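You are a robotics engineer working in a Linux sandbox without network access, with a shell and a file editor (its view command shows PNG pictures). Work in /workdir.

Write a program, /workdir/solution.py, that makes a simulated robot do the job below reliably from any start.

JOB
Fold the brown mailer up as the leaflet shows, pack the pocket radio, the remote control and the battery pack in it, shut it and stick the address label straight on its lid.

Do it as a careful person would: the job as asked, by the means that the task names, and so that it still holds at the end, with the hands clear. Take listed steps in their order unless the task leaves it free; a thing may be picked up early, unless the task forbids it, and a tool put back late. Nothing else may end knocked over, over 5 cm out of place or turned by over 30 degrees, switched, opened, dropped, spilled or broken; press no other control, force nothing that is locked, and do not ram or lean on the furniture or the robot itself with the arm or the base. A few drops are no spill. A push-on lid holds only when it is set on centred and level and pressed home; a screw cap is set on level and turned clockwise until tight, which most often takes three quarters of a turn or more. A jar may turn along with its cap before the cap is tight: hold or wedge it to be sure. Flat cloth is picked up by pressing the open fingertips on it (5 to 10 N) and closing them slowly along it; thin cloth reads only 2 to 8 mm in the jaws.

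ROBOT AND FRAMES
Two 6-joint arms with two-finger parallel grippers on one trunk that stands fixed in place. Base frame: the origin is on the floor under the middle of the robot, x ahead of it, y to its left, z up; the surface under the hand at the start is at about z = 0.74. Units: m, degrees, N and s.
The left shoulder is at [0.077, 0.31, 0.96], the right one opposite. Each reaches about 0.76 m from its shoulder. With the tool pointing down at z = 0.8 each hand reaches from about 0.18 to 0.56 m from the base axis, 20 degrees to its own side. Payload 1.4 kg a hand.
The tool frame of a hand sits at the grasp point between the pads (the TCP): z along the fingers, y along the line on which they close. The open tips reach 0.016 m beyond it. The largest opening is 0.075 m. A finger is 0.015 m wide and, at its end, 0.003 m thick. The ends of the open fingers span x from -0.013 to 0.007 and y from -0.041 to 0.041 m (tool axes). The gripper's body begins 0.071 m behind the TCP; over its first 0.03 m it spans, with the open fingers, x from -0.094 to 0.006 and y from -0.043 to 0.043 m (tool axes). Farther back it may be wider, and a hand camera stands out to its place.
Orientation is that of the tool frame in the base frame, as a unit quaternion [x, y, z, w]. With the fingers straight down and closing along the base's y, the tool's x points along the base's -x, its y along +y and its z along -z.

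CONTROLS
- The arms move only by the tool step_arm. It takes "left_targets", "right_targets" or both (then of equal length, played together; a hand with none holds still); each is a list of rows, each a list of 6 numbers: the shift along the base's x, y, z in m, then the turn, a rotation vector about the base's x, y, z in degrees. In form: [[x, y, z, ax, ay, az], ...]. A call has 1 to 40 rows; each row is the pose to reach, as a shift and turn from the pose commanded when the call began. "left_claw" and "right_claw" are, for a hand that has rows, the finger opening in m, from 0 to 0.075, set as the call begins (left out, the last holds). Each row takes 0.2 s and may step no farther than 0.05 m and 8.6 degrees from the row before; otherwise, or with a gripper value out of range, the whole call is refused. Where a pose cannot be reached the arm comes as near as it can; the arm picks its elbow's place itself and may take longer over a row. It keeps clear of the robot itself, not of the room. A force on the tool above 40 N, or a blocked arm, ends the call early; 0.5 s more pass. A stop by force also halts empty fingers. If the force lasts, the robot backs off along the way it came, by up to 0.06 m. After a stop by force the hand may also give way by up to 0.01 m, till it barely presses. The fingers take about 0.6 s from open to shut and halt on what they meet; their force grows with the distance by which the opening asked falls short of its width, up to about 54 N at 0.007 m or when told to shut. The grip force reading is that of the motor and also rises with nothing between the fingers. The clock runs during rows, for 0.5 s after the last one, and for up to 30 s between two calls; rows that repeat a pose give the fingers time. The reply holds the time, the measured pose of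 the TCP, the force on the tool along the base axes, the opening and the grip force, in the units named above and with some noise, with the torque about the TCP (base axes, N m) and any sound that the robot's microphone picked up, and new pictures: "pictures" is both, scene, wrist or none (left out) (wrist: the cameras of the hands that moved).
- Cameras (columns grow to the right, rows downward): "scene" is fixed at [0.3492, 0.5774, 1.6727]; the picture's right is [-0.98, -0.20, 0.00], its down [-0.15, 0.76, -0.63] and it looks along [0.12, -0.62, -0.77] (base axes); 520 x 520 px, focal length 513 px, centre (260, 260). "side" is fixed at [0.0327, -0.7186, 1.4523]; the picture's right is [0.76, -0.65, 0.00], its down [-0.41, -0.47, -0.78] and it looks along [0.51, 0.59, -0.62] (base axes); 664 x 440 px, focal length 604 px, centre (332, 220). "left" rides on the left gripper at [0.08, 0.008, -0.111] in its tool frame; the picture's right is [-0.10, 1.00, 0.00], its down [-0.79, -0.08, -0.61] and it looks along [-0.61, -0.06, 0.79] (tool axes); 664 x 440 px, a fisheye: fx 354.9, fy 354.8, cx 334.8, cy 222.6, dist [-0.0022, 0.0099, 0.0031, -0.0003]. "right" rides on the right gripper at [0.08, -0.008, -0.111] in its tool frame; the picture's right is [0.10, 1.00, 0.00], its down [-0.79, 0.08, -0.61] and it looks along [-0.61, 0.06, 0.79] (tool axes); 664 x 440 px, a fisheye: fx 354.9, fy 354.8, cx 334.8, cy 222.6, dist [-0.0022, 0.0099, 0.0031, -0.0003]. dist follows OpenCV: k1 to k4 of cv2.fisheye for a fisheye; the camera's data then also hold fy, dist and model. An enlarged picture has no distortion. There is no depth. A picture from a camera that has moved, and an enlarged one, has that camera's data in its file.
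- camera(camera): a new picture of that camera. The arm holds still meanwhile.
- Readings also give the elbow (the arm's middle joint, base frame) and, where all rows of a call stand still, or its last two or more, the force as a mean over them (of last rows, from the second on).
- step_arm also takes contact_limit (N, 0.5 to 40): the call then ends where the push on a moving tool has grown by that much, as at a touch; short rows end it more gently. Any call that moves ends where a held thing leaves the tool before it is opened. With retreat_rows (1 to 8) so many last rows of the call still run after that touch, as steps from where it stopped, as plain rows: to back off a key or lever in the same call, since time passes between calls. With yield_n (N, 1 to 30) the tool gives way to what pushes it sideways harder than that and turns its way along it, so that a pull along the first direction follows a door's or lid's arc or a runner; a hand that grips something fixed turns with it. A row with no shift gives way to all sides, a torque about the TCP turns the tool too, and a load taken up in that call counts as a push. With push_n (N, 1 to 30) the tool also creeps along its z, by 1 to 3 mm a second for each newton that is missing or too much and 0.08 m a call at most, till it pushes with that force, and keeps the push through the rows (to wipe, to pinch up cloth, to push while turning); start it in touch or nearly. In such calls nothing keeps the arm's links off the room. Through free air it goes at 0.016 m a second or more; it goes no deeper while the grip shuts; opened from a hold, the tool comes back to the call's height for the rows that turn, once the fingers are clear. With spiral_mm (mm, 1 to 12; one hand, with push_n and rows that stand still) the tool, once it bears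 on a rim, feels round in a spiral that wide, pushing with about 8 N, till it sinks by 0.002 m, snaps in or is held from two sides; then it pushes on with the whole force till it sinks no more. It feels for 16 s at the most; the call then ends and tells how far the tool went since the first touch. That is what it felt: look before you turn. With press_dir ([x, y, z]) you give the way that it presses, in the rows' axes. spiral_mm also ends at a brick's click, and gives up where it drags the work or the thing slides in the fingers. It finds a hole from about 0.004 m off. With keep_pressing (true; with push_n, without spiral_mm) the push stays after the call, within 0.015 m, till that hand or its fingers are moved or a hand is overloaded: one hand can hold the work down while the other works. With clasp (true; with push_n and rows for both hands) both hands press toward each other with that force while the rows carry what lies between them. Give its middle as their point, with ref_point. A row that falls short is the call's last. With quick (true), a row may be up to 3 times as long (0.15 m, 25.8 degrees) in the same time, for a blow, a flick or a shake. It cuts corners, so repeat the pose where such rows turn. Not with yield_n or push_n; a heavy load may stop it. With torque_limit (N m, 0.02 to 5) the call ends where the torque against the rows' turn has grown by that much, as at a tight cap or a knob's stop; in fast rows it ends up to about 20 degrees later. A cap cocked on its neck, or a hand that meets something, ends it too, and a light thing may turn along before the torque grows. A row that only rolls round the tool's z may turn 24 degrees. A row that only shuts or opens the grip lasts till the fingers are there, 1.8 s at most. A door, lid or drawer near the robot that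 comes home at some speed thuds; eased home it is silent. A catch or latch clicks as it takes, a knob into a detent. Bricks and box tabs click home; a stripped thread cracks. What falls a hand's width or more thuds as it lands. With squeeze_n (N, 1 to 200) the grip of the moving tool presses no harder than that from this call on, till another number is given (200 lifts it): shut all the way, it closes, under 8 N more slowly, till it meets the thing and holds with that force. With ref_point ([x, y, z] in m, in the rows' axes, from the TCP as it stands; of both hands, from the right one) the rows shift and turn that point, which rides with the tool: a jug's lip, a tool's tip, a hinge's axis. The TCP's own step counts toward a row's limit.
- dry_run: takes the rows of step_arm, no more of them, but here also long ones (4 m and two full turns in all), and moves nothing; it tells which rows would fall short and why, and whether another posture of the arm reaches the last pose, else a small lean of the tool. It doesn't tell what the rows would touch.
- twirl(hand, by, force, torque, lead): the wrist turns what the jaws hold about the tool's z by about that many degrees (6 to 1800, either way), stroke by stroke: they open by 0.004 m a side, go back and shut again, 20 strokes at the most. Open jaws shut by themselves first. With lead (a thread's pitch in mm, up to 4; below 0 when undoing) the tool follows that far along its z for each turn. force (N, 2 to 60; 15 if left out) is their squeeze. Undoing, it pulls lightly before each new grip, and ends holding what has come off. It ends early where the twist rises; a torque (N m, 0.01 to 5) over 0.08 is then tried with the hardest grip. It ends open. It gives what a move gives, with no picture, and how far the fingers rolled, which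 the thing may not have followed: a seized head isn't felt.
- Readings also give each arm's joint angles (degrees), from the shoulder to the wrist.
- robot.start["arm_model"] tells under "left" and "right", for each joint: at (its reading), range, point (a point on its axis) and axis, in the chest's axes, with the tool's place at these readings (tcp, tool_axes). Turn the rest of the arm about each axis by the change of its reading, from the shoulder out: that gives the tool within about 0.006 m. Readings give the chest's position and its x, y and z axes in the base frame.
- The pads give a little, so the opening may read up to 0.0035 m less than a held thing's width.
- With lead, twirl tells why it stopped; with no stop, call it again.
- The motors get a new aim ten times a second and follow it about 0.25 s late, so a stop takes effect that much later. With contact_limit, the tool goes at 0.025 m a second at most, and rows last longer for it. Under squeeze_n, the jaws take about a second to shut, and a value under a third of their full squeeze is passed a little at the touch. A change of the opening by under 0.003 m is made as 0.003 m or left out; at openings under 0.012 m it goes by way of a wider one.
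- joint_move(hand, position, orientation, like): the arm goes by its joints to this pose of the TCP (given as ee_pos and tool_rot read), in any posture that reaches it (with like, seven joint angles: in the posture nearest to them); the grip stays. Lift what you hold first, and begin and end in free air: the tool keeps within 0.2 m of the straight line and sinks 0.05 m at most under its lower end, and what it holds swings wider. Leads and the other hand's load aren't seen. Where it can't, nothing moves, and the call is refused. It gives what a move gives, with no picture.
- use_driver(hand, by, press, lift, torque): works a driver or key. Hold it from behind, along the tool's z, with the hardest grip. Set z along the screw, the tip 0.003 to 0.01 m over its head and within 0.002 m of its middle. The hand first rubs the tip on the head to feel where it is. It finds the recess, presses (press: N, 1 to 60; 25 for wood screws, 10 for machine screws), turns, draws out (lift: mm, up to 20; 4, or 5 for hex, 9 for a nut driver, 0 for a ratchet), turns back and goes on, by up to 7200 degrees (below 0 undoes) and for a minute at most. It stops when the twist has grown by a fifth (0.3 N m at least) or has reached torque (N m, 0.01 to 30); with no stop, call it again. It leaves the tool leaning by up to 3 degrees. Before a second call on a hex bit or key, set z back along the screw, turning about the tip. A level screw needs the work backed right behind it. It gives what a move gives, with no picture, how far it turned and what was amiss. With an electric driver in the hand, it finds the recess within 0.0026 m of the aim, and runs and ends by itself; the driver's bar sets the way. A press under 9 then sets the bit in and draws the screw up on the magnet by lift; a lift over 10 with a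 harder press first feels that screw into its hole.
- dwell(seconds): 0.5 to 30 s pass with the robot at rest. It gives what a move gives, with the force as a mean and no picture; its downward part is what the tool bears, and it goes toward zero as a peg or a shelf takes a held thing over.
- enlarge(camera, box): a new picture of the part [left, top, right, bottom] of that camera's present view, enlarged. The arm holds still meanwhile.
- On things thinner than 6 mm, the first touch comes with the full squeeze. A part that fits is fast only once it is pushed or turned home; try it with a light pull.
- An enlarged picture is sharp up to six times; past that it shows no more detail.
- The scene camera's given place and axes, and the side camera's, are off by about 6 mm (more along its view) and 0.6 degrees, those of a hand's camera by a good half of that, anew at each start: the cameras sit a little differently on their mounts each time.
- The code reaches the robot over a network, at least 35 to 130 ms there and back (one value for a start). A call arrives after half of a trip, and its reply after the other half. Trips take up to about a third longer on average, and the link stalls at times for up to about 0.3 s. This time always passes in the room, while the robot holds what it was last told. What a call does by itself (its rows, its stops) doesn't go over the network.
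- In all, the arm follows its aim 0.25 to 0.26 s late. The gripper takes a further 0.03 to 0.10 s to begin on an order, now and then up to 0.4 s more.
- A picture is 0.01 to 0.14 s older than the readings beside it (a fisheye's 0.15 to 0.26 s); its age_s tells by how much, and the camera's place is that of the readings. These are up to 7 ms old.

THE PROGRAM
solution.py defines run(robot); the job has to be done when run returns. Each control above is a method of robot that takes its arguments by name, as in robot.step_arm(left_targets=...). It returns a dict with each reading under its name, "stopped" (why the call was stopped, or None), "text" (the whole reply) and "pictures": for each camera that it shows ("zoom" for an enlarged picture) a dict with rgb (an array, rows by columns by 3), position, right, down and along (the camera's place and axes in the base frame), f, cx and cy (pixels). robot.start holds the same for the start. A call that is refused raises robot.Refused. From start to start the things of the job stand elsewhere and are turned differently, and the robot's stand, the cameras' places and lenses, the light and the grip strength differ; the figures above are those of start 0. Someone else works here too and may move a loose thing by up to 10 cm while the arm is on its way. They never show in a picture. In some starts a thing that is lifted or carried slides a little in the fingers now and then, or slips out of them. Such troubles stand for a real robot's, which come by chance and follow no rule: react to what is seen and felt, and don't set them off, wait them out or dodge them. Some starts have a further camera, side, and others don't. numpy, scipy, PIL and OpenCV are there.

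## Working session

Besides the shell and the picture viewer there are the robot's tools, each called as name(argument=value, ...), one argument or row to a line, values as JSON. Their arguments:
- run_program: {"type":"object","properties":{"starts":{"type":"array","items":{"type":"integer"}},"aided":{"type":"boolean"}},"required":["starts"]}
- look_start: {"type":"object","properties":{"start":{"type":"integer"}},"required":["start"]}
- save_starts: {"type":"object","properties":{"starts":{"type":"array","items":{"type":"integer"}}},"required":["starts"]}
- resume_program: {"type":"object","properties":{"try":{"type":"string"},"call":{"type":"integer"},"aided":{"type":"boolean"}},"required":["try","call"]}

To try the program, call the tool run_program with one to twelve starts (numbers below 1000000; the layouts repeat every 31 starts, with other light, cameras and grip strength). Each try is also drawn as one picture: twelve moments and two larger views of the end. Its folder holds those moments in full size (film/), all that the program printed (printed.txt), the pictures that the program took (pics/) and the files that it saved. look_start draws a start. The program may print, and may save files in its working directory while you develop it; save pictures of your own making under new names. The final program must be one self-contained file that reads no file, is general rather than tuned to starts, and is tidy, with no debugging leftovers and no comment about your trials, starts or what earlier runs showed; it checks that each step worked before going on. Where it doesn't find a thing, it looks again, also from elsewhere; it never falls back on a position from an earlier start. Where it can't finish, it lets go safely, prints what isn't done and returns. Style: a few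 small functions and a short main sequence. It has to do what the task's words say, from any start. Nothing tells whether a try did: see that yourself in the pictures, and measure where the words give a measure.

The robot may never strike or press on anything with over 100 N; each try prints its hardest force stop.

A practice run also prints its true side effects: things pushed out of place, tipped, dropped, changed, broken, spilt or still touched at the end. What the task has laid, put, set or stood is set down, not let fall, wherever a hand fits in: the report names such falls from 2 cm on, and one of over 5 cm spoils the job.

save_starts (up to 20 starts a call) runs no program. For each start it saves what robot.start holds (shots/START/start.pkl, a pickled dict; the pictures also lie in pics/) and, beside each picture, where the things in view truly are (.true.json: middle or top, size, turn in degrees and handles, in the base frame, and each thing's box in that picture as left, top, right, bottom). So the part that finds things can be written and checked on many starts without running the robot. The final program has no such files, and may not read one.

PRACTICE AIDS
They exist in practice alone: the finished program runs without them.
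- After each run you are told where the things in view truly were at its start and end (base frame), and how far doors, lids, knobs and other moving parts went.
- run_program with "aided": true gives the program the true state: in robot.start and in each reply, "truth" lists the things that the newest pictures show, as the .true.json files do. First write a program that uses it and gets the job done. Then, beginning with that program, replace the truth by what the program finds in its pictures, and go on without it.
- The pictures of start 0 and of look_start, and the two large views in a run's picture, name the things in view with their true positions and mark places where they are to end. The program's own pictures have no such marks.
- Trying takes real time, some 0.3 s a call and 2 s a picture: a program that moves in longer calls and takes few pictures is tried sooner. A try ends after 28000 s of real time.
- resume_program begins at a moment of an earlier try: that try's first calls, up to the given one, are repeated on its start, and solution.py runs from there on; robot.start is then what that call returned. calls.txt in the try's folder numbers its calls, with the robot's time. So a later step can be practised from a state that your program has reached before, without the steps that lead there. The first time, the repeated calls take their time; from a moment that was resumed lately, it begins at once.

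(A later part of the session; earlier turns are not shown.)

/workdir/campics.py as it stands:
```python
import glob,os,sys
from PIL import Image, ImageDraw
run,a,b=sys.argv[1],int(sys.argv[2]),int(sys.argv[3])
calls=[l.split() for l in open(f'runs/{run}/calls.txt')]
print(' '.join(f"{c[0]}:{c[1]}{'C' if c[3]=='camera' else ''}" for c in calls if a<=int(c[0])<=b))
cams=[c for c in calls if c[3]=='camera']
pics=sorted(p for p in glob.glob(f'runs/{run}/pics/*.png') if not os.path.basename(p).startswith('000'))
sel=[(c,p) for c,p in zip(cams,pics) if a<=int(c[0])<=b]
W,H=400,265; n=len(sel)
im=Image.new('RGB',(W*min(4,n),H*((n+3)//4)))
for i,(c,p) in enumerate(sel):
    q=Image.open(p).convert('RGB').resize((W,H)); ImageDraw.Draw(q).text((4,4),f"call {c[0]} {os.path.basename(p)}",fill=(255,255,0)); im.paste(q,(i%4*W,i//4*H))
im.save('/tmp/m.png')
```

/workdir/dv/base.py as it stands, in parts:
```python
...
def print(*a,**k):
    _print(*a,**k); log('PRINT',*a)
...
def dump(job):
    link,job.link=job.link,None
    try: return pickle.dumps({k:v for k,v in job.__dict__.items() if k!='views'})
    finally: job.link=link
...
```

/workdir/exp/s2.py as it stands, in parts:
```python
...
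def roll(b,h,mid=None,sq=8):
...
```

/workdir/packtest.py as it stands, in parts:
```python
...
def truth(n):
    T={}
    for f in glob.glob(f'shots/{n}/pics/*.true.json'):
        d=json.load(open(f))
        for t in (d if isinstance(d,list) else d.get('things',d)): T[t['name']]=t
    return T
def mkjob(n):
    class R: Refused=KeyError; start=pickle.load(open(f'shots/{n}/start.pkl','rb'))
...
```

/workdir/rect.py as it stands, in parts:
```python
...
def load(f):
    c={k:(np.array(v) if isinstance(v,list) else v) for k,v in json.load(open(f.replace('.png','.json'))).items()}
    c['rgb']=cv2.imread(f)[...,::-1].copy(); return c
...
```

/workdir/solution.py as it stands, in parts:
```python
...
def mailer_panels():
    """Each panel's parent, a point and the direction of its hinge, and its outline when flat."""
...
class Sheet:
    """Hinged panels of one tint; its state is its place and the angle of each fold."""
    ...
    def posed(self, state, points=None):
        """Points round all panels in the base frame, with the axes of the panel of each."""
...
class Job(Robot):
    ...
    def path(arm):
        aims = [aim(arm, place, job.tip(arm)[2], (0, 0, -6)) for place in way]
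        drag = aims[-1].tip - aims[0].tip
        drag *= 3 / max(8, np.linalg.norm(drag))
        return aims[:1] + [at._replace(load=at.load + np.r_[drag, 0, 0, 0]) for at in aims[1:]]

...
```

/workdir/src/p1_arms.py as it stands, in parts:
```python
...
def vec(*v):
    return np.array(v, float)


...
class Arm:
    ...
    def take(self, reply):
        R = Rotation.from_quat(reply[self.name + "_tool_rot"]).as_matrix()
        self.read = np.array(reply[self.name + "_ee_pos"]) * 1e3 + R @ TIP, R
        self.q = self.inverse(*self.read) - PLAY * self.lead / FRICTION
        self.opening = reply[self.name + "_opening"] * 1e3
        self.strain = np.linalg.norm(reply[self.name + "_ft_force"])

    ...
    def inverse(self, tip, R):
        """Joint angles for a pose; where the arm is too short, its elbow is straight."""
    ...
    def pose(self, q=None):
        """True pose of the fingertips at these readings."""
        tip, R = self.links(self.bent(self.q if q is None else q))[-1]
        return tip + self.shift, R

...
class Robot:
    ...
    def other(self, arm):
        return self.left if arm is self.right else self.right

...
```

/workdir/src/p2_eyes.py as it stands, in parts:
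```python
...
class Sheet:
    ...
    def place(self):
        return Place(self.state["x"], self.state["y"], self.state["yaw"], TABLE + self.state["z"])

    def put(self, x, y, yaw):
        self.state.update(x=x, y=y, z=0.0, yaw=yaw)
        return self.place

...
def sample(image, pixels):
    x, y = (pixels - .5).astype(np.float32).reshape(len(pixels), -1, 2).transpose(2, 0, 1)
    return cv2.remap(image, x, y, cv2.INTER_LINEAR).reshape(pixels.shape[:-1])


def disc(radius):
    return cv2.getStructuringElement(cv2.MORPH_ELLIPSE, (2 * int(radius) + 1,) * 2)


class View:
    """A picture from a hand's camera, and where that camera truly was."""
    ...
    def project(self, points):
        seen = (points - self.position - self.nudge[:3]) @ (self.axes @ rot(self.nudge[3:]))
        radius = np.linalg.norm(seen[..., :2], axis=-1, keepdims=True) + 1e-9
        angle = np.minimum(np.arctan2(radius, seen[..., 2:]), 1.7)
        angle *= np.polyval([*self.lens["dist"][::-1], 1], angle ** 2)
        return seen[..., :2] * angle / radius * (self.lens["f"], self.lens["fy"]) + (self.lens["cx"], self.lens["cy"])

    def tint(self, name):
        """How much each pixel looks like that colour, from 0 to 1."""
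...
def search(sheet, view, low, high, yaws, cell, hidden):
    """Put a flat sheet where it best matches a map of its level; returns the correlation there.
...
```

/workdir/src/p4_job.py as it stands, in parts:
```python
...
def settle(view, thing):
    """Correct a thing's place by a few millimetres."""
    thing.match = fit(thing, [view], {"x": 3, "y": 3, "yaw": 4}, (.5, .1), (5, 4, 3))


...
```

```bash
cd /workdir; cat > /tmp/com.py <<'E'
import sys; sys.path.insert(0,'/workdir')
from solution import *
m=Sheet("brown", mailer_panels(), 1.35, 2.7)
def com(st):
    P,_=m.posed(st); tot=0; c=0
    for k,(n,(_,_,_,o)) in enumerate(m.panels.items()):
        o=np.array(o,float); x,y=o.T; cr=x*np.roll(y,-1)-np.roll(x,-1)*y; A=cr.sum()/2
        cen=np.array([((x+np.roll(x,-1))*cr).sum(),((y+np.roll(y,-1))*cr).sum(),0])/(6*A)
        pts=m.points.copy(); pts[m.owner==k]=cen
        c=c+abs(A)*m.posed(st,pts)[0][m.owner==k][0]; tot+=abs(A)
    return c/tot
for ears in (0,1,2):
  out=[]
  for b in (30,34,38,40,42,44,47,50):
    st=dict(m.state); st.update({'front':87,'back':b,'left front ear':-38,'right front ear':-38})
    for s in ('left','right')[:ears]: st.update({s+' front ear':87,s+' back ear':82,s+' outer':41})
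    out.append('%d:%.1f'%(b,com(st)[1]))
  print(ears,*out)
E
python3 /tmp/com.py; cat runs/156_start1049/printed.txt; cat src/p8_lid.py | sed -n '/label/,$p' | tail -n 135
```

```text
0 30:55.9 34:54.2 38:52.2 40:51.2 42:50.1 44:49.0 47:47.2 50:45.4
1 30:56.5 34:54.7 38:52.8 40:51.7 42:50.6 44:49.5 47:47.7 50:45.8
2 30:57.1 34:55.3 38:53.3 40:52.3 42:51.2 44:50.0 47:48.2 50:46.3
lay_label: not found: address label
lay_label: not found: address label
lay_label: not found: address label
the mailer is folded, packed, shut and labelled
# ---------------------------------------------------------------- the label

PEEL = (10, 0), (20, 2), (25, 10), (25, 20), (25, 35), (15, 55), (0, 100)      # tilt and lift
LABEL_SPOT = vec(20, 0, 70.5)


def corner_aim(job, arm, pitch, tilt=0, up=0, back=0):
    """Aim for the fingers at the label's free corner, tilted about a line across the label."""
    turn = spin(1, -arm.side * tilt)
    return job.label.place.aim(turn @ (22 * arm.side, -29 - back, 5.5) + (20 * arm.side, 0, 75 + up),
                               turn @ closing_y(-arm.side, 68, pitch))


def laying_aim(place, arm, pitch, up=0, back=0):
    """Aim that lays a label, held by its corner, on a place."""
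    return place.aim((42 * arm.side, -32 - back, 8.5 + up), closing_y(-arm.side, 60, pitch))


def label_place(job):
    return Place(*job.box.base(LABEL_SPOT)[:2], job.fold["yaw"], TABLE + LABEL_SPOT[2])


def plan_label(job):
    """The hand and its pitch that peel the label most easily, and where the mailer should lie for them."""
    def peeling_room(arm, pitch):
        aims = [corner_aim(job, arm, pitch, *stage) for stage in ((0, 0, 24), (0, 70, 24), *PEEL[2::2])]
        return min(25, headroom(job, arm, aims, 36, "feeder")) - abs(pitch - 20) / 5 + 3 * arm.side

    def laying_room(pose):
        place = Place(*pose, TABLE + LABEL_SPOT[2])
        aims = [laying_aim(place, arm, pitch, *shift) for shift in ((0, 32), (0, 0), (90, 0))]
        card = job.mailer.posed(job.fold | state_at(pose))[0]
        room = min(headroom(job, arm, aims, 8), clearance(arm, corner_aim(job, arm, pitch, 0, 0, 24), 36, card))
        return min(25, room) - np.abs(pose - vec(425, 0, -90)).sum() / 10

    arm, pitch = max(product(job.arms, range(-10, 51, 10)), key=lambda choice: peeling_room(*choice))
    return arm, pitch, max(product((430, 455), range(-30, 91, 30), -90 + arm.side * vec(10, 20, 30)), key=laying_room)


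def peel_label(job, arm, pitch):
    """Pinch the corner that stands off the feeder and peel the label off from that end."""
    aim, other = partial(corner_aim, job, arm, pitch), job.other(arm)
    job.travel({other: Place(300, -500 * other.side, -90).aim(220 * Z, closing_x(1))})
    job.travel({arm: aim(0, 70, 24)}, claw=36, rest=1)
    before = job.label.place.pose
    match = fit(job.label, [View(job, arm)], dict(x=6, y=6, z=6, yaw=3), (.5, .1), (12, 8, 5, 4, 3))
    if match < .55 or abs(job.label.place.pose - before).max() > 16:
        raise Trouble("the label is not where it was")
    job.go(arm, aim(0, -3, 24), step=15, rest=1)
    arm.trim()
    job.go(arm, aim(0, -3), step=8)
    job.go(arm, aim(), claw=0, squeeze=200, rest=5)
    for stage in PEEL:
        job.go(arm, aim(*stage), step=4, turn=4, rest=2)
        if arm.force()[2] > 7 or arm.opening > 1.5:
            job.go(arm, aim(), step=6)
            raise Trouble("the label would not peel off")


def label_on_lid(job, arm):
    return lies_at(View(job, arm), Sheet.plain("white", 100, 91, LABEL_SPOT[2]), label_place(job).pose, 25)


def dab(job, arm, spots):
    """Press on one spot of the label after another, and stay on the last; wiping would drag the mailer along."""
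    aims = [label_place(job).aim((*spot, 0), closing_y(arm.side, -5, -38), (0, 0, -8)) for spot in spots]
    job.travel({arm: aims[0].shifted(50 * Z)}, claw=0)
    path = [stage for aim in aims for stage in (aim.shifted(10 * Z), aim.slack(), aim, aim, aim.slack(), aim.shifted(10 * Z))]
    job.go(arm, *path[:-2], step=20, rest=1)


def lift_off(job, arm):
    job.go(arm, arm.aim.slack(), arm.aim.shifted(40 * Z), step=15)
    job.review()


def lay_label(job):
    """Bring the label to the lid and lower it once, since it sticks at a touch; pin it and let it go."""
    if label_on_lid(job, job.left):
        return
    find(job, job.right, {"address label": job.label}, job.label.place.pose[:2])
    arm, pitch, place = plan_label(job)
    other = job.other(arm)
    job.review()
    shift_box(job, place)
    peel_label(job, arm, pitch)

    def held(*shift):
        return laying_aim(label_place(job), arm, pitch, *shift)

    job.travel({arm: held(120, 20)})
    job.step_back(other)
    job.look(other)
    job.travel({arm: held(85)}, rest=4)
    job.go(arm, held(), step=5, rest=2)
    if not label_on_lid(job, other):
        raise Trouble("the label is not on the lid")
    dab(job, other, [(arm.side * x, y) for x, y in ((-38, 30), (-38, -10), (-8, 30))])
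    job.go(arm, claw=8, rest=5)
    job.go(arm, held(0, 32), step=4)
    job.go(arm, held(40, 32), held(80))
    lift_off(job, other)


def press_label(job):
    """Press the label on all over, toward the corner by which it was held."""
    arm = job.left if job.fold["yaw"] > -90 else job.right
    dab(job, arm, [(-arm.side * x, y) for x in range(-40, 41, 20) for y in (34, 0, -34)])
    lift_off(job, arm)
    if not label_on_lid(job, arm):
        raise Trouble("the label is not on the lid")
```

```bash
cd /workdir; python3 - <<'E'
calls=[l.split() for l in open('runs/156_start1049/calls.txt')]
print(len(calls)); print(' '.join(c[0] for c in calls if c[3]=='camera')[-420:])
E
cat src/p7_pack.py; sed -n 1,137p src/p8_lid.py
```

```text
570
87 88 97 120 135 136 143 150 157 169 170 177 184 191 203 204 211 221 255 256 262 296 297 303 304 306 309 318 328 331 332 334 337 346 356 359 360 362 365 374 384 387 388 394 395 405 406 413 426 436 444 445 446 448 450 452 454 456 458 460 462 464 465 466 468 470 472 474 476 478 480 482 484 485 486 488 490 492 494 496 498 500 502 504 505 506 508 510 512 514 516 518 520 522 524 525 531 532 535 548 551 559 560 568 569 570


# ---------------------------------------------------------------- packing

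def clamp_aims(job, *stages):
    """Aims for both hands at the side walls; a stage tells how far out, how high and how hard."""
    return {arm: [beside(job, arm, x, z, 25, force=(-clamp, 0), y=2, pitch=-38) for x, z, clamp in stages] for arm in job.arms}


def shift_box(job, place):
    """Clamp the folded mailer between the two hands and slide it to a place, unless it lies there."""
    aims = partial(clamp_aims, job)
    for _ in range(4):
        if (abs(job.box.pose - place) < (9, 12, 4)).all():
            return
        before = state_at(job.box.pose)
        job.travel({arm: path[0] for arm, path in aims((140, 100, 0)).items()}, claw=0)
        job.move(aims((115, 36, 0), (102, 36, 0), (102, 36, 7)), step=15)
        job.mailer.put(*place)
        job.move(aims((102, 36, 7)), step=12, turn=3, rest=1)
        job.move(aims((102, 36, 0), (115, 36, 0), (140, 100, 0)), step=15)
        job.review(before)
    raise Trouble("the mailer would not slide into place")


def grasp_aim(thing, across, turn, roll, pitch):
    """Aim for the open fingers on either side of a thing, the lower one just over the table."""
    height = 1 - 6 * sin(pitch) + (across / 2 + 9) * sin(abs(roll))
    return thing.place.aim(height * Z, spin(2, turn) @ closing_y(-1, roll, pitch))


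def best_grasp(job, name):
    """The handiest way to take a thing: the room that it leaves, and its width, turn, roll and pitch."""
    (length, width, _), arm = SIZES[name], job.left
    card, found = job.mailer.posed(job.fold)[0], [(-99, None)]
    for roll, pitch, turn in product((0, 7, -7), (-15, -25, -35), (0, 90, 180)):
        grasp = length if turn == 90 else width, turn, roll, pitch
        aims = [grasp_aim(job.items[name], *grasp).shifted(up * Z) for up in (0, 50)]
        if grasp[0] < 60 and arm.margin(*aims) > 4 and found[-1][0] < 10:
            opening = grasp[0] + 18
            found.append((min(10, headroom(job, arm, aims, opening, name), *[clearance(arm, a, opening, card) for a in aims]), grasp))
    return max(found, key=lambda option: option[0])


def packing_place(job):
    """Where the mailer leaves room to clamp it and to pick the things up, turned so that the wrist clears its lid."""
    now, others, near = job.box.pose, neighbours(job), max(395, job.edge + 110)

    def merit(pose):
        job.mailer.put(*pose)
        gap = np.linalg.norm(job.mailer.posed(job.fold)[0][:, None] - others, axis=2).min()
        rooms = [best_grasp(job, name)[0] for name in job.items]
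        room = headroom(job, job.right, clamp_aims(job, (140, 100, 0), (115, 36, 0))[job.right])
        reach = job.left.margin(over_pile(job, -15, 0, 6, 15), over_pile(job, -15, -10, -10, 115))
        detour = abs(pose[0] - near) / 15 + abs(pose[1] + 25) / 50
        return 3 * min(gap - 8, room, reach, 10) + rooms[0] + min(rooms) + 4 * (pose is now) - detour

    places = [vec(x, y, -64) for x in (near, near + 30) for y in range(25, -130, -25)]
    best = max(places + [now] * (abs(now - (near + 15, 25, -64)) < (30, 160, 6)).all().item(), key=merit)
    job.mailer.put(*now)
    return best


def pick(job, name):
    """Take a thing off the table; returns the width held and the hand's pitch."""
    arm, thing = job.left, job.items[name]
    room, grasp = best_grasp(job, name)
    if room < 0:
        raise Trouble(f"there is no way to take the {name}")
    across = grasp[0]
    above = [grasp_aim(thing, *grasp).shifted(up * Z) for up in (140, 110, 80, 50)]
    for aim in max(above, key=lambda aim: min(8, arm.margin(aim))), above[-1]:
        job.travel({arm: aim}, claw=across + 18, rest=1)
    view = View(job, arm)
    if not lies_at(view, thing, thing.place.pose, 15):
        raise Trouble(f"the {name} is not where it was")
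    settle(view, thing)
    aim = grasp_aim(thing, *grasp)
    job.go(arm, aim.shifted(22 * Z), rest=1)
    arm.trim()
    job.go(arm, aim, step=5)
    if arm.point()[2] > aim.tip[2] + 5:
        raise Trouble(f"a finger came down on the {name}")
    job.go(arm, claw=0, squeeze=40, rest=3)
    if not across - 6 < arm.opening < across + 3:
        raise Trouble(f"the fingers missed the {name}")
    return across, grasp[3]


def over_pile(job, pitch, *point):
    return job.box.aim(point, closing_y(-1, 8, pitch))


def stow(job, name, level, across, pitch):
    """Carry a thing low round the lid's wing and set it on the pile; after trouble, put it back."""
    arm, aim, trail = job.left, partial(over_pile, job, pitch), [job.left.aim]

    def carry(*aims):
        for goal in aims:
            job.travel({arm: goal}, claw=across - 8)
            trail.append(goal)
            if arm.opening < across - 6:
                job.items[name].put(*arm.point()[:2], -90)
                raise Trouble(f"the {name} slipped from the fingers")

    try:
        carry(arm.aim.shifted(25 * Z))
        y, turn = job.tip(arm)[1], arm.joints(aim(-232, -3, 45)) - arm.q
        if y > 20 or abs(turn[5]) > 70:
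            carry(Aim(job.box.base((-290, np.clip(y, 130, 220), 36)), arm.pose(arm.q + turn / 4)[1], np.zeros(6)),
                  aim(-290, 130, 36), aim(-260, 40, 40))
        carry(aim(-232, -3, 45))
        job.look(job.right)
        carry(aim(-185, -5, 100), aim(-100, -5, 100), aim(-15, -5, 100), aim(0, 3, 80))
        low = max(level + 3 - 6 * sin(pitch) + across / 2 * sin(8), 87 - 76 * cos(pitch))
        job.go(arm, aim(0, 6, low + 15), step=12)
        job.go(arm, aim(0, 6, low), step=5, rest=1)
    except Trouble:
        for goal in trail[::-1] * (arm.opening > across - 6):
            job.travel({arm: goal}, step=15)
        raise
    job.go(arm, claw=across + 6, rest=3)
    job.go(arm, aim(0, 4, 75), aim(-10, -10, 115), step=15)


def lies_inside(job, name, level):
    """Whether a look into the mailer from above shows a thing on top of the pile."""
    arm, thing, outside = job.left, deepcopy(job.items[name]), over_pile(job, -15, -170, -35, 135)
    if job.tip(arm)[0] < -100:
        job.travel({arm: outside})
    job.go(arm, over_pile(job, -15, -10, -10, 115), claw=65, rest=1)
    view, thing.height = View(job, arm), thing.height + level
    job.go(arm, outside)
    return seen_near(view, thing, job.box.pose[:2], range(-180, 0, 4)) and (abs(job.box.local(thing.place.origin)) < (70, 35, 1)).all()


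def pack(job):
    """Pile the things up in the mailer, the widest first."""
    for name, thing in list(job.items.items()):
        level = 3 + sum(size[2] for packed, size in SIZES.items() if packed not in job.items)
        if name != job.last_taken or not lies_inside(job, name, level):
            shift_box(job, packing_place(job))
            find(job, job.left, {name: thing}, thing.place.pose[:2])
            grip, job.last_taken = pick(job, name), name
            stow(job, name, level, *grip)
            if not lies_inside(job, name, level):
                raise Trouble(f"the {name} is not in the mailer")
        del job.items[name]
        job.review()


# ---------------------------------------------------------------- the lid

LID, WINGS = vec(0, 54, 69.5), ("left wing", "right wing")


def lid_axes(angle):
    """Directions along the lid or its flap, away from the hinge, and out of its outer face."""
    return vec(0, -sin(angle), cos(angle)), vec(0, cos(angle), sin(angle))


def fold_wings(job):
    """Pinch both wings, turn them in, and lower the lid by them until the side walls keep them folded."""
    lid, start = job.fold["lid"] - 1, {arm: job.fold[arm.name + " wing"] for arm in job.arms}

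    def aim(arm, lid, wing, effort=0, back=0, out=0):
        along, outer = lid_axes(lid)
        span = arm.side * X * cos(wing) - outer * sin(wing)
        z, x = -along * cos(28) - span * sin(28), span * cos(28) - along * sin(28)
        torque = np.radians(.085 * lid * X - .094 * wing * arm.side * along)
        apart = spin(1, arm.side * wing / 12)
        return job.box.aim(LID + arm.side * (87.3 + out) * X + 71 * along + 44 * span - back * z, apart @ axes(z, np.cross(z, x)),
                           -1.5 * effort * Z, effort * torque)

    job.travel({arm: aim(arm, lid, start[arm], back=60, out=40) for arm in job.arms}, claw=40)
    job.both(lambda arm: [aim(arm, lid, start[arm], back=45), aim(arm, lid, start[arm])], step=15)
    job.both(lambda arm: [arm.aim], claw=0, squeeze=25, rest=5)
    if min(arm.opening for arm in job.arms) < 1:
        raise Trouble("the fingers missed a wing")
    job.both(lambda arm: [aim(arm, lid, wing, 1) for wing in np.linspace(start[arm], 96, 9)], rest=1)
    job.both(lambda arm: [aim(arm, angle, 96, 1) for angle in np.linspace(lid, 49, 10)], step=8, rest=12)
    job.both(lambda arm: [aim(arm, angle, wing) for angle, wing in np.linspace((49, 96), (29, 90), 5)], step=8, rest=1)
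    job.both(lambda arm: [arm.aim], claw=24, rest=2)
    job.both(lambda arm: [aim(arm, 29, 90, back=40), aim(arm, 29, 90, back=50, out=70)], step=15)
    for name in WINGS:
        job.expect(name, 86, 0)
    check_lid(job, (27, job.fold["flap"]), arms=job.arms)


def check_lid(job, *states, arms=()):
    """Step back and see in which of these states (angles of lid and flap) the lid is, and that its wings are in."""
    folds = [{"lid": lid, "flap": flap} for lid, flap in states]
    for name, angle in folds[0].items():
        job.expect(name, angle, 10)
    job.step_back(*arms or [job.right], claw=75)
    job.look(*arms or [job.right], or_else=folds[1:] + [dict.fromkeys(WINGS, 55) | {"lid": 12}])
    if min(job.fold[name] for name in WINGS) < 70:
        raise Trouble("a wing sprang out of the mailer")


def come_over(job, aim, claw=0):
    """Bring the right hand in from its side, clear of the lid's edge."""
    job.travel({job.right: aim.shifted(job.box.axes @ (150, 0, 20))}, claw=claw)
    job.go(job.right, aim.shifted(20 * Z), aim)


def press_lid(job, stages, x, pitch):
    """Push the lid down with the shut right fingers, through stages of its angle and the force on it."""
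    def aim(angle, push=0, gap=0):
        along, outer = lid_axes(angle)
        return job.box.aim(LID + x * X + 88 * along + (4 + gap) * outer, closing_y(1, 6, pitch), -push * outer)

    come_over(job, aim(job.fold["lid"], gap=25))
    job.go(job.right, *[aim(*stage) for stage in stages], step=8, rest=10)
    job.go(job.right, *[aim(angle) for angle in np.linspace(stages[-1][0], 60, 4)], aim(58, gap=25), step=12)
    job.go(job.right, job.box.aim((130, -5, 165), closing_y(1, 6, pitch)))


class Backstop:
    """The left fingers behind the back wall, which take up what the right ones push."""

    def __init__(self, job):
        self.job = job
        if job.tip(job.left)[2] > 70:
            job.travel({job.left: self.aim(90, 130, x=-140)}, claw=0)
            job.go(job.left, self.aim(88, 110), self.aim(80, 85), self.aim(72, 50), step=25)
        job.go(job.left, self.aim(), step=5)

    def aim(self, y=58, z=50, push=0, x=0):
        return self.job.box.aim((x, y, z), closing_y(-1, np.interp(z, (50, 110), (-14, -7)), -44), -push * Y)

    def push(self, *aims, step=5, rest=1, **options):
        job = self.job
        pushes = [max(0, aim.load[:3] @ job.box.axes @ Y - .7) for aim in aims]
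        job.move({job.right: list(aims), job.left: [self.aim(push=push) for push in pushes]}, step=step, rest=rest, **options)

    def leave(self):
        self.job.go(self.job.left, self.aim(75), self.aim(88, 100, x=-50), self.aim(75, 140, x=-200), step=25)


def on_flap(job, lid, flap, radius, tool, gap, push=0, drag=0, x=-4, at=(0, 0, 0)):
    """Aim for a point of the right fingers on the outer face of the tuck flap."""
    along, outer = lid_axes(lid + flap)
    return job.box.aim(LID + x * X + 105 * lid_axes(lid)[0] + radius * along + gap * outer, tool, drag * along - push * outer, at=at)


def crease_flap(job):
    """Bear on the flap with the lid down until its crease gives, then push its end in under the lid."""
    def on_face(lid, flap, push=0, gap=3):
        return on_flap(job, lid, flap, 50, closing_y(1, 14, -25), gap, push)

    def at_end(y, z, push=0):
        return job.box.aim((-4, y, z), closing_y(1, 20, -22), (0, push, -push / 10))

    if job.fold["lid"] < 52:
        press_lid(job, [(angle, (angle - 28) / 20) for angle in np.linspace(job.fold["lid"], 87, 8)], 8, -35)
        check_lid(job, (62, job.fold["flap"]))
    stop = Backstop(job)
    come_over(job, on_face(job.fold["lid"], job.fold["flap"], gap=25))
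    stop.push(*[on_face(*stage) for stage in ((job.fold["lid"], job.fold["flap"]), (70, 2, 1), (80, 4, 2), (88, 8, 3),
                                              (88, 20, 4), (88, 32, 5), (87, 46, 6))], step=8, rest=8)
    stop.push(on_face(88, 22), on_face(70, 22), on_face(60, 20, gap=15), at_end(-125, 150), step=12)
    stop.push(at_end(-125, 98), at_end(-108, 98), step=15)
    stop.push(at_end(-100, 94, 5), at_end(-88, 86, 6), at_end(-72, 80, 5.5), at_end(-56, 78, 5), at_end(-42, 78, 4.5),
              at_end(-34, 78, 4.5), rest=8)
    stop.push(at_end(-50, 80, 2), at_end(-75, 95), at_end(-105, 125), step=12)
    job.go(job.right, job.right.aim.shifted(job.box.axes @ (130, 0, 25)))
    check_lid(job, (39, 63), (58, 25))
    if job.fold["flap"] < 50:
        raise Trouble("the flap would not fold")


def tuck_flap(job):
    """With one finger on the flap and the other over the lid, steer the flap's end inside the front wall."""
    def aim(lid, flap, push=0, drag=0, gap=1.4):
        return on_flap(job, lid, flap, 34, closing_y(1, 28, -35), gap, push, drag, 12, (5, 20, 0))

    def low(y, z, push=0, down=0):
        return job.box.aim((8, y, z), closing_y(1, 22, -35), (0, push, -down))

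    stop, lid, flap = Backstop(job), job.fold["lid"], job.fold["flap"]
    come_over(job, aim(lid, flap - 13, gap=26), 40)
    stop.push(aim(lid, flap - 5, gap=7), step=12)
    stop.push(aim(lid, flap), aim((lid + 41) / 2, flap + 12, 2), aim(41, 90, 3.5, -1), aim(43, 105, 4.5), aim(45, 120, 5))
    stop.push(aim(55, 120, 5, 1.5), aim(64, 116, 4, 2), low(-26, 82, 2.5, 5), rest=3)
    stop.push(low(-25, 88), claw={job.right: 66}, step=12, rest=3)
```

```bash
cd /workdir; python3 campics.py 156_start1049 444 464 >/dev/null; cp /tmp/m.png /tmp/m1.png; python3 campics.py 156_start1049 505 535 > /dev/null
```

```text
(no output)
```

View /tmp/m1.png

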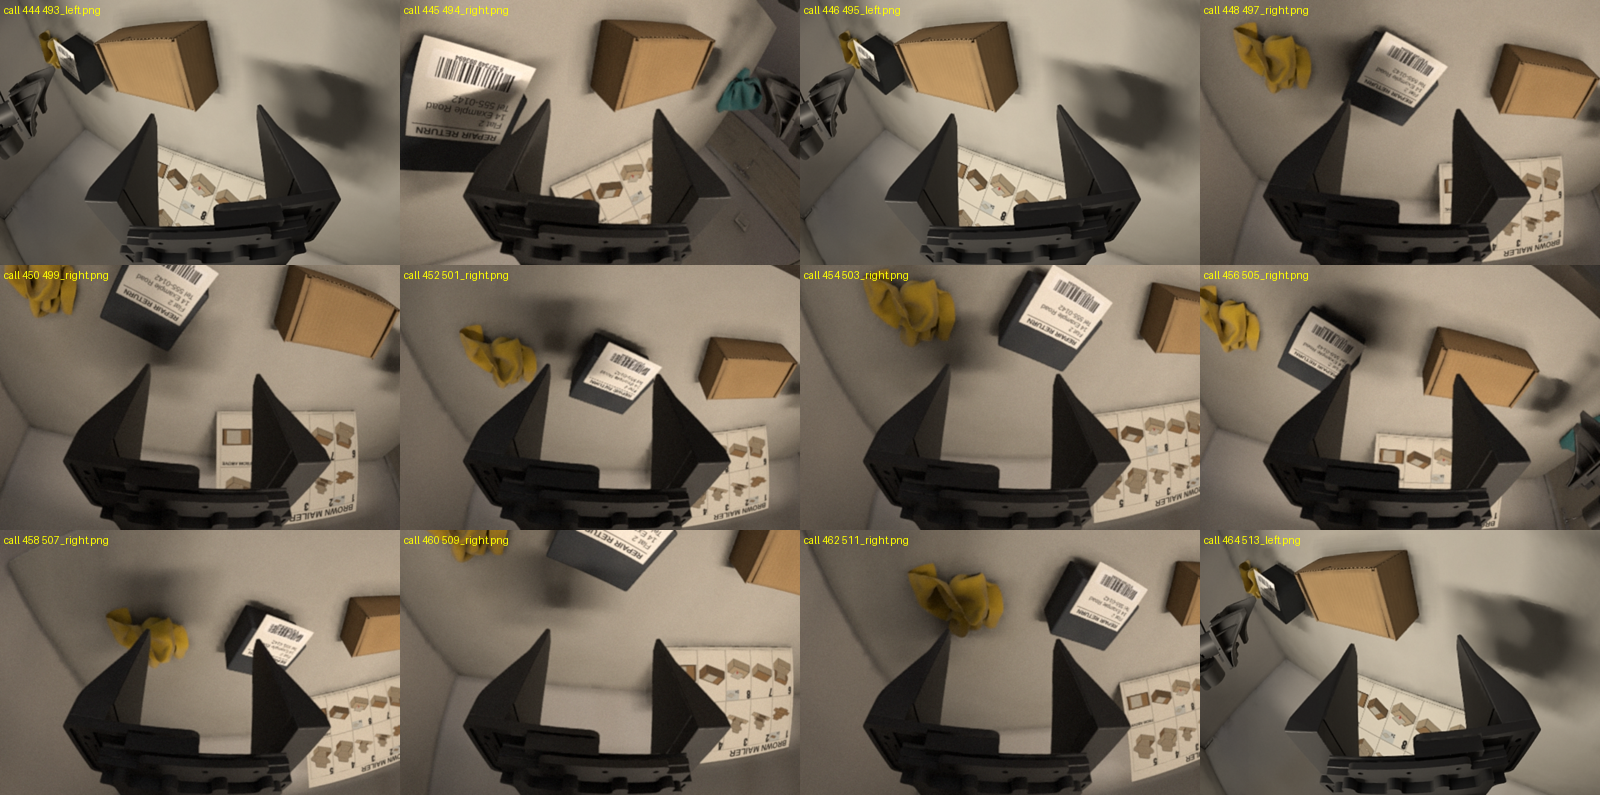

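```bash
cd /workdir; cat findtest.py | head -40; cat packtest.py | head -30; cat runs/156_start1049/pics/497_right.json | head -c 700; ls runs/156_start1049/pics | head -8
```

```text
from dev import *
import dev
G=dev.__dict__
SZ={'remote control':(124,38,16),'pocket radio':(90,54,16),'battery pack':(52,30,16),'address label':(100,91,75)}
class V0(View):
    def __init__(s,job,arm):
        pic=job.link.start['pictures'][arm.name]; q=arm.q; arm.q=arm.inverse(*arm.read); super().__init__(job,arm,pic)
        s.q=arm.q=q; o=job.other(arm); s.in_way=(arm,q,75,3),(o,o.q,75,None); s.locate(); s.hide_arms(); job.n+=1
def trav(job,goals,**k):
    for a,g in goals.items(): a.aim=g; a.q=a.joints(g)
Robot.travel=trav; G['View']=V0
def spot_in(view,thing,spot):
    if np.abs(thing.true.place.pose[:2]-spot).max()>250: return False
    return sample(view.clear,view.project(thing.true.posed(thing.true.state)[0])).mean()>.97
G['spot_in']=spot_in
rng=np.random.default_rng(0); R={}
for N in range(31):
    job=Job(Still(N)); D=truth(N); all_={'address label':job.label,**job.items}
    P=lambda n:vec(D[n]['centre'][0]*1e3,D[n]['centre'][1]*1e3,D[n]['yaw'])
    job.mailer.put(*P('brown mailer'))
    for n,t in all_.items(): t.true=deepcopy(t); t.true.put(*P(n))
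    for a in job.arms: a.aim=survey_poses(a.side)[-1]; a.q=a.joints(a.aim)
    def go(key,arm,things,spot):
        job.n=0
        try: find(job,arm,things,spot); R.setdefault(key,[]).append(job.n)
        except Trouble as e: R.setdefault(key,[]).append(-job.n); print(N,key,e,[t.true.place.pose for t in things.values()])
    go('items',job.left,job.items,vec(470,290)); go('label',job.right,{'l':job.label},vec(480,-410))
    job.mailer.put(400,-25,-64)
    for n in job.mailer.panels:
        if n not in('base','lid','flap') and 'wing' not in n: job.fold[n]=90
    for n,t in all_.items(): t.put(*P(n))
    for n,t in job.items.items():
        for k in range(3):
            for a in job.arms: a.aim=job.lookout(a); a.q=a.joints(a.aim)
            an=rng.uniform(0,360); t.true.put(*(P(n)+(k>0)*rng.uniform(40,100)*vec(cos(an),sin(an),0))); go('pack%d'%(k>0),job.left,{n:t},P(n)[:2])
import collections
for k,v in R.items(): print(k,sorted(collections.Counter(v).items()))
import pickle,json,glob,sys,numpy as np
G={'__name__':'solution'}; exec(compile(open('solution.py').read(),'solution.py','exec'),G); globals().update({k:v for k,v in G.items() if k!='__name__'})
def truth(n):
    T={}
    for f in glob.glob(f'shots/{n}/pics/*.true.json'):
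        d=json.load(open(f))
        for t in (d if isinstance(d,list) else d.get('things',d)): T[t['name']]=t
    return T
def mkjob(n):
    class R: Refused=KeyError; start=pickle.load(open(f'shots/{n}/start.pkl','rb'))
    job=Job(R()); T=truth(n)
    for name,th in list(job.items.items())+[('address label',job.label)]:
        if name not in T: return None
        th.put(T[name]['centre'][0]*1e3,T[name]['centre'][1]*1e3,T[name]['yaw'])
    for k in job.fold:
        if k.split()[-1] in('front','back','ear','outer','top','inner'): job.fold[k]=90.
    job.fold['lid']=3.; job.mailer.put(400,0,-90); job.edge=270.
    return job
def clamp_room(job,pose,lean=25):
    now=job.box.pose; job.mailer.put(*pose)
    r=[headroom(job,arm,[beside(job,arm,x,z,lean,y=2,pitch=-38) for x,z in((140,100),(115,36),(102,36))]) for arm in job.arms]
    job.mailer.put(*now); return np.round(r)
if __name__=='__main__':
  for n in range(31):
    job=mkjob(n)
    if not job: print(n,'missing'); continue
    p=packing_place(job)
    print(n,'label',job.label.place.pose.round(),'place',p,'room',clamp_room(job,p),'| right room at y',[int(clamp_room(job,(395,y,-64))[1]) for y in range(25,-130,-25)], 'shut',clamp_room(job,(415,0,-90)))
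{"position": [0.2565, -0.2901, 1.0751], "right": [-0.0698, 0.9975, -0.0107], "down": [0.6477, 0.0535, 0.7601], "along": [0.7587, 0.046, -0.6498], "f": 354.9, "cx": 334.8, "cy": 222.6, "fy": 354.8, "dist": [-0.0022, 0.0099, 0.0031, -0.0003], "model": "fisheye", "age_s": 0.171}000_left.json
000_left.png
000_right.json
000_right.png
000_scene.json
000_scene.png
000_side.json
000_side.png
```

```bash
cd /workdir; cat > lab.py <<'E'
import json,glob,sys,os,pickle
from packtest import *
import packtest
J=mkjob(0)
def mount(name):
    s=J.link.start; p=s['pictures'][name]; arm=getattr(J,name); arm.take(s); tip,R=arm.read
    return R.T@(np.array(p['position'])*1e3-tip), R.T@np.array([p[k] for k in('right','down','along')]).T
M={n:mount(n) for n in('left','right')}
def view_of(path):
    name=path[:-4].split('_')[-1]; arm=getattr(J,name); j=json.load(open(path[:-4]+'.json'))
    A=np.array([j[k] for k in('right','down','along')]).T; R=Rotation.from_matrix(A@M[name][1].T).as_matrix()
    arm.read=np.array(j['position'])*1e3-R@M[name][0],R; arm.q=arm.inverse(*arm.read); arm.opening=75
    o=J.other(arm); o.q=vec(-60,0,100,60,90,0)
    return View(J,arm,dict(j,rgb=cv2.imread(path)[...,::-1].copy()))
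if __name__=='__main__':
    ims=[]
    for k in (497,501,503,511):
        v=view_of(f'runs/156_start1049/pics/{k}_right.png'); t=deepcopy(J.label); spot=vec(440,-300)
        s=search(t,v,spot-250,spot+250,range(*t.yaws,4),2,.12); p=t.place.pose; settle(v,t)
        logs=np.log(cv2.GaussianBlur(v.lens["rgb"].astype(np.float32),(0,0),.9)+8); c=logs[...,:2]-logs[...,1:]
        grey=(abs(c-(.03,.06))<(.1,.11)).all(-1)&(v.light>4.4)
        print(k,round(s,2),p,t.place.pose.round(),round(t.match,2),'grey share',grey.mean().round(3),'median',np.median(c[grey],0),'all',np.median(c[v.light>4.4],0))
        ims.append(np.hstack([v.lens['rgb'],np.dstack([v.tint('white')*255]*3).astype(np.uint8)]))
    cv2.imwrite('/tmp/m.png',cv2.resize(np.vstack([np.hstack(ims[:2]),np.hstack(ims[2:])]),None,None,.6,.6)[...,::-1])
E
python3 lab.py
```

```text
497 0.55 [ 644. -228.  -87.] [ 644. -228.  -87.] 0.0 grey share 0.643 median [0.09213591 0.13033295] all [0.0929625 0.1315546]
501 0.75 [ 428. -290. -119.] [ 427. -289. -118.] 0.68 grey share 0.65 median [0.0923686  0.12971306] all [0.09296083 0.13053083]
503 0.69 [ 430. -284. -119.] [ 429. -285. -117.] 0.51 grey share 0.637 median [0.09261465 0.1301341 ] all [0.09329319 0.13117695]
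511 0.66 [ 432. -290. -115.] [ 433. -291. -117.] 0.49 grey share 0.664 median [0.09258556 0.12868595] all [0.09295034 0.12929869]
```

View /tmp/m.png

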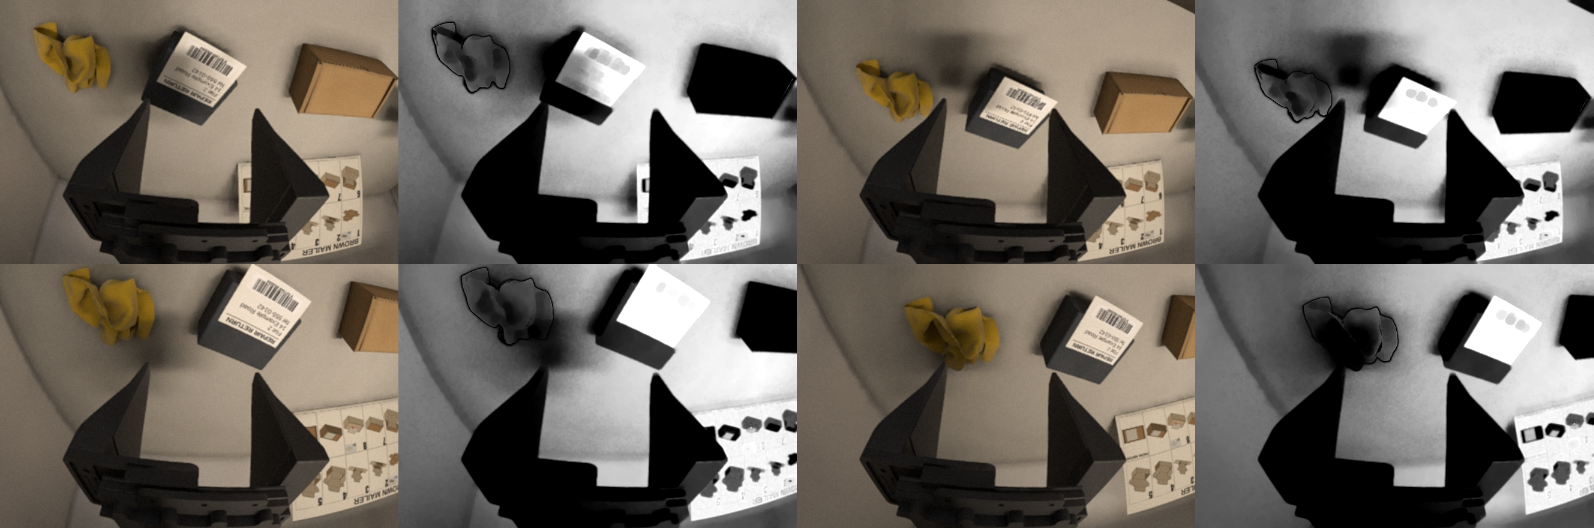

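```bash
cd /workdir; cat > lab2.py <<'E'
from lab import *
TR={n:truth(n).get('address label') for n in range(31)}
cases=[]
for d in sorted(glob.glob('runs/1[345]*_start*')):
    run,start=d[5:].split('_start'); 
    if int(run) not in (138,139,141,148,149,151,154,156): continue
    T=TR[int(start)%31]
    if not T: continue
    t=deepcopy(J.label); t.put(T['centre'][0]*1e3,T['centre'][1]*1e3,T['yaw']); P=t.posed(t.state)[0]
    pics=sorted(glob.glob(d+'/pics/*_right.png'))[1:]
    n=0
    for p in pics[7:-7]:
        j=json.load(open(p[:-4]+'.json'))
        if j['position'][2]<1.04 or j['position'][1]>-.15 or abs(j['right'][2])>.25: continue
        v=view_of(p)
        if sample(v.clear,v.project(P)).mean()>.97 and n<6: cases.append((p,t.place.pose)); n+=1
pickle.dump(cases,open('labcases.pkl','wb')); print(len(cases),len({c[0].split('/')[1] for c in cases}))
E
time python3 lab2.py; nproc
```

```text
113 64
2
real	0m11.721s
user	0m10.429s
sys	0m0.371s
```

```bash
cd /workdir; cat > lab3.py <<'E'
from lab import *
cases=pickle.load(open('labcases.pkl','rb'))
base=View.tint
def mk(kind):
    def tint(self,name):
        if name!='white' or kind=='old': return base(self,name)
        light=cv2.morphologyEx(self.light,cv2.MORPH_CLOSE,disc(5)); nb=1-base(self,'brown')
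        if kind=='wide': return np.clip((np.exp(light)-50)/130,0,1.5)*nb
        if kind=='rel':
            top=np.percentile(np.exp(light),99); return np.clip((np.exp(light)/top-.25)/.6,0,1.3)*nb
        if kind.startswith('ink'):
            r,w=map(float,kind.split()[1:])
            ink=cv2.morphologyEx(np.clip((light-self.light)/.25-.2,0,1),cv2.MORPH_CLOSE,disc(r))
            return np.clip((np.exp(light)-50)/130,0,1.5)*nb*(1-w+w*ink)
    return tint
V=[view_of(p) for p,_ in cases]
for kind in sys.argv[1:]:
    View.tint=mk(kind); res=[]
    for v,(p,pose) in zip(V,cases):
        v.nudge=np.zeros(6); t=deepcopy(J.label); spot=pose[:2]+(20,-20)
        s=search(t,v,spot-250,spot+250,range(*t.yaws,4),2,.12); settle(v,t); e=t.place.pose-pose
        res.append((s,t.match,(abs(e)<(45,45,9)).all()))
    r=np.array(res,float); ok=r[:,2]>0
    print(kind,'right place',ok.sum(),'of',len(r),'| pass',(ok&(r[:,0]>.5)&(r[:,1]>.55)).sum(),'| score pct',np.percentile(r[ok,0],(0,5,25,50)).round(2),'match pct',np.percentile(r[ok,1],(0,5,25,50)).round(2),'| wrong:',r[~ok,:2].round(2).tolist())
E
python3 lab3.py old wide rel "ink 7 .3"
```

```text
old right place 68 of 113 | pass 47 | score pct [0.54 0.59 0.66 0.71] match pct [0.23 0.46 0.51 0.67] | wrong: [[0.6, 0.24], [0.57, 0.0], [0.57, 0.06], [0.56, 0.0], [0.57, 0.0], [0.58, 0.24], [0.57, 0.23], [0.57, 0.27], [0.58, 0.25], [0.6, 0.4], [0.55, 0.0], [0.57, 0.25], [0.56, 0.0], [0.54, 0.23], [0.55, 0.0], [0.56, 0.0], [0.53, 0.28], [0.56, 0.0], [0.56, 0.0], [0.56, 0.22], [0.55, 0.29], [0.63, 0.02], [0.55, 0.0], [0.55, 0.18], [0.49, 0.08], [0.7, 0.22], [0.56, 0.38], [0.7, 0.22], [0.55, 0.38], [0.53, 0.12], [0.53, 0.09], [0.64, 0.13], [0.57, 0.0], [0.71, 0.22], [0.58, 0.0], [0.52, 0.0], [0.56, 0.22], [0.54, 0.15], [0.56, 0.12], [0.55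, 0.0], [0.56, 0.29], [0.57, 0.0], [0.66, 0.17], [0.55, 0.0], [0.54, 0.0]]
wide right place 75 of 113 | pass 67 | score pct [0.54 0.6  0.7  0.79] match pct [0.23 0.49 0.71 0.86] | wrong: [[0.6, 0.24], [0.57, 0.0], [0.57, 0.06], [0.56, 0.0], [0.57, 0.0], [0.58, 0.24], [0.57, 0.23], [0.57, 0.27], [0.58, 0.25], [0.6, 0.4], [0.55, 0.0], [0.57, 0.25], [0.56, 0.0], [0.55, 0.0], [0.56, 0.0], [0.53, 0.28], [0.56, 0.0], [0.56, 0.0], [0.56, 0.22], [0.55, 0.29], [0.63, 0.02], [0.55, 0.0], [0.49, 0.08], [0.56, 0.38], [0.55, 0.38], [0.53, 0.12], [0.53, 0.09], [0.57, 0.0], [0.58, 0.0], [0.52, 0.0], [0.56, 0.22], [0.54, 0.15], [0.56, 0.12], [0.55, 0.0], [0.56, 0.29], [0.57, 0.0], [0.55, 0.0], [0.54, 0.0]]
rel right place 75 of 113 | pass 68 | score pct [0.54 0.6  0.7  0.78] match pct [0.23 0.5  0.68 0.85] | wrong: [[0.61, 0.24], [0.57, 0.0], [0.58, 0.1], [0.57, 0.0], [0.58, 0.0], [0.58, 0.24], [0.59, 0.23], [0.59, 0.27], [0.59, 0.25], [0.6, 0.4], [0.56, 0.0], [0.58, 0.25], [0.57, 0.0], [0.56, 0.0], [0.57, 0.0], [0.57, 0.28], [0.63, 0.0], [0.56, 0.0], [0.57, 0.22], [0.56, 0.29], [0.62, 0.0], [0.57, 0.0], [0.5, 0.08], [0.56, 0.38], [0.56, 0.4], [0.53, 0.12], [0.54, 0.09], [0.57, 0.26], [0.56, 0.0], [0.53, 0.0], [0.6, 0.18], [0.57, 0.0], [0.58, 0.14], [0.57, 0.0], [0.57, 0.29], [0.57, 0.0], [0.56, 0.0], [0.56, 0.0]]
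ink 7 .3 right place 89 of 113 | pass 69 | score pct [0.48 0.51 0.61 0.75] match pct [0.12 0.33 0.6  0.75] | wrong: [[0.55, 0.25], [0.54, 0.0], [0.52, 0.06], [0.5, 0.0], [0.51, 0.0], [0.53, 0.25], [0.51, 0.28], [0.51, 0.25], [0.52, 0.23], [0.57, 0.4], [0.5, 0.26], [0.5, 0.0], [0.48, 0.11], [0.51, 0.0], [0.54, 0.0], [0.48, 0.0], [0.53, 0.4], [0.53, 0.0], [0.54, 0.0], [0.48, 0.23], [0.5, 0.22], [0.5, 0.14], [0.48, 0.24], [0.52, 0.13]]
```

```bash
cd /workdir; cat >> lab3.py <<'E'
ims=[]
for v,(p,pose),k in zip(V,cases,ok):
    if not k:
        v.nudge=np.zeros(6); t=deepcopy(J.label); spot=pose[:2]+(20,-20); im=v.lens['rgb'].copy()
        search(t,v,spot-250,spot+250,range(*t.yaws,4),2,.12)
        for q in v.project(t.posed(t.state)[0]): cv2.circle(im,tuple(map(int,q)),2,(255,0,0),-1)
        t.put(*pose)
        for q in v.project(t.posed(t.state)[0]): cv2.circle(im,tuple(map(int,q)),2,(0,255,0),-1)
        cv2.putText(im,p[5:].replace('/pics/',' ')[:-10],(5,430),0,1,(255,255,0),2)
        ims.append(cv2.resize(im,(266,176)))
ims=ims[:36]; ims+=[ims[0]*0]*(-len(ims)%6)
cv2.imwrite('/tmp/m.png',np.vstack([np.hstack(ims[i:i+6]) for i in range(0,len(ims),6)])[...,::-1])
E
python3 lab3.py wide | cut -c1-100
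```

```text
wide right place 75 of 113 | pass 67 | score pct [0.54 0.6  0.7  0.79] match pct [0.23 0.49 0.71 0.8
```

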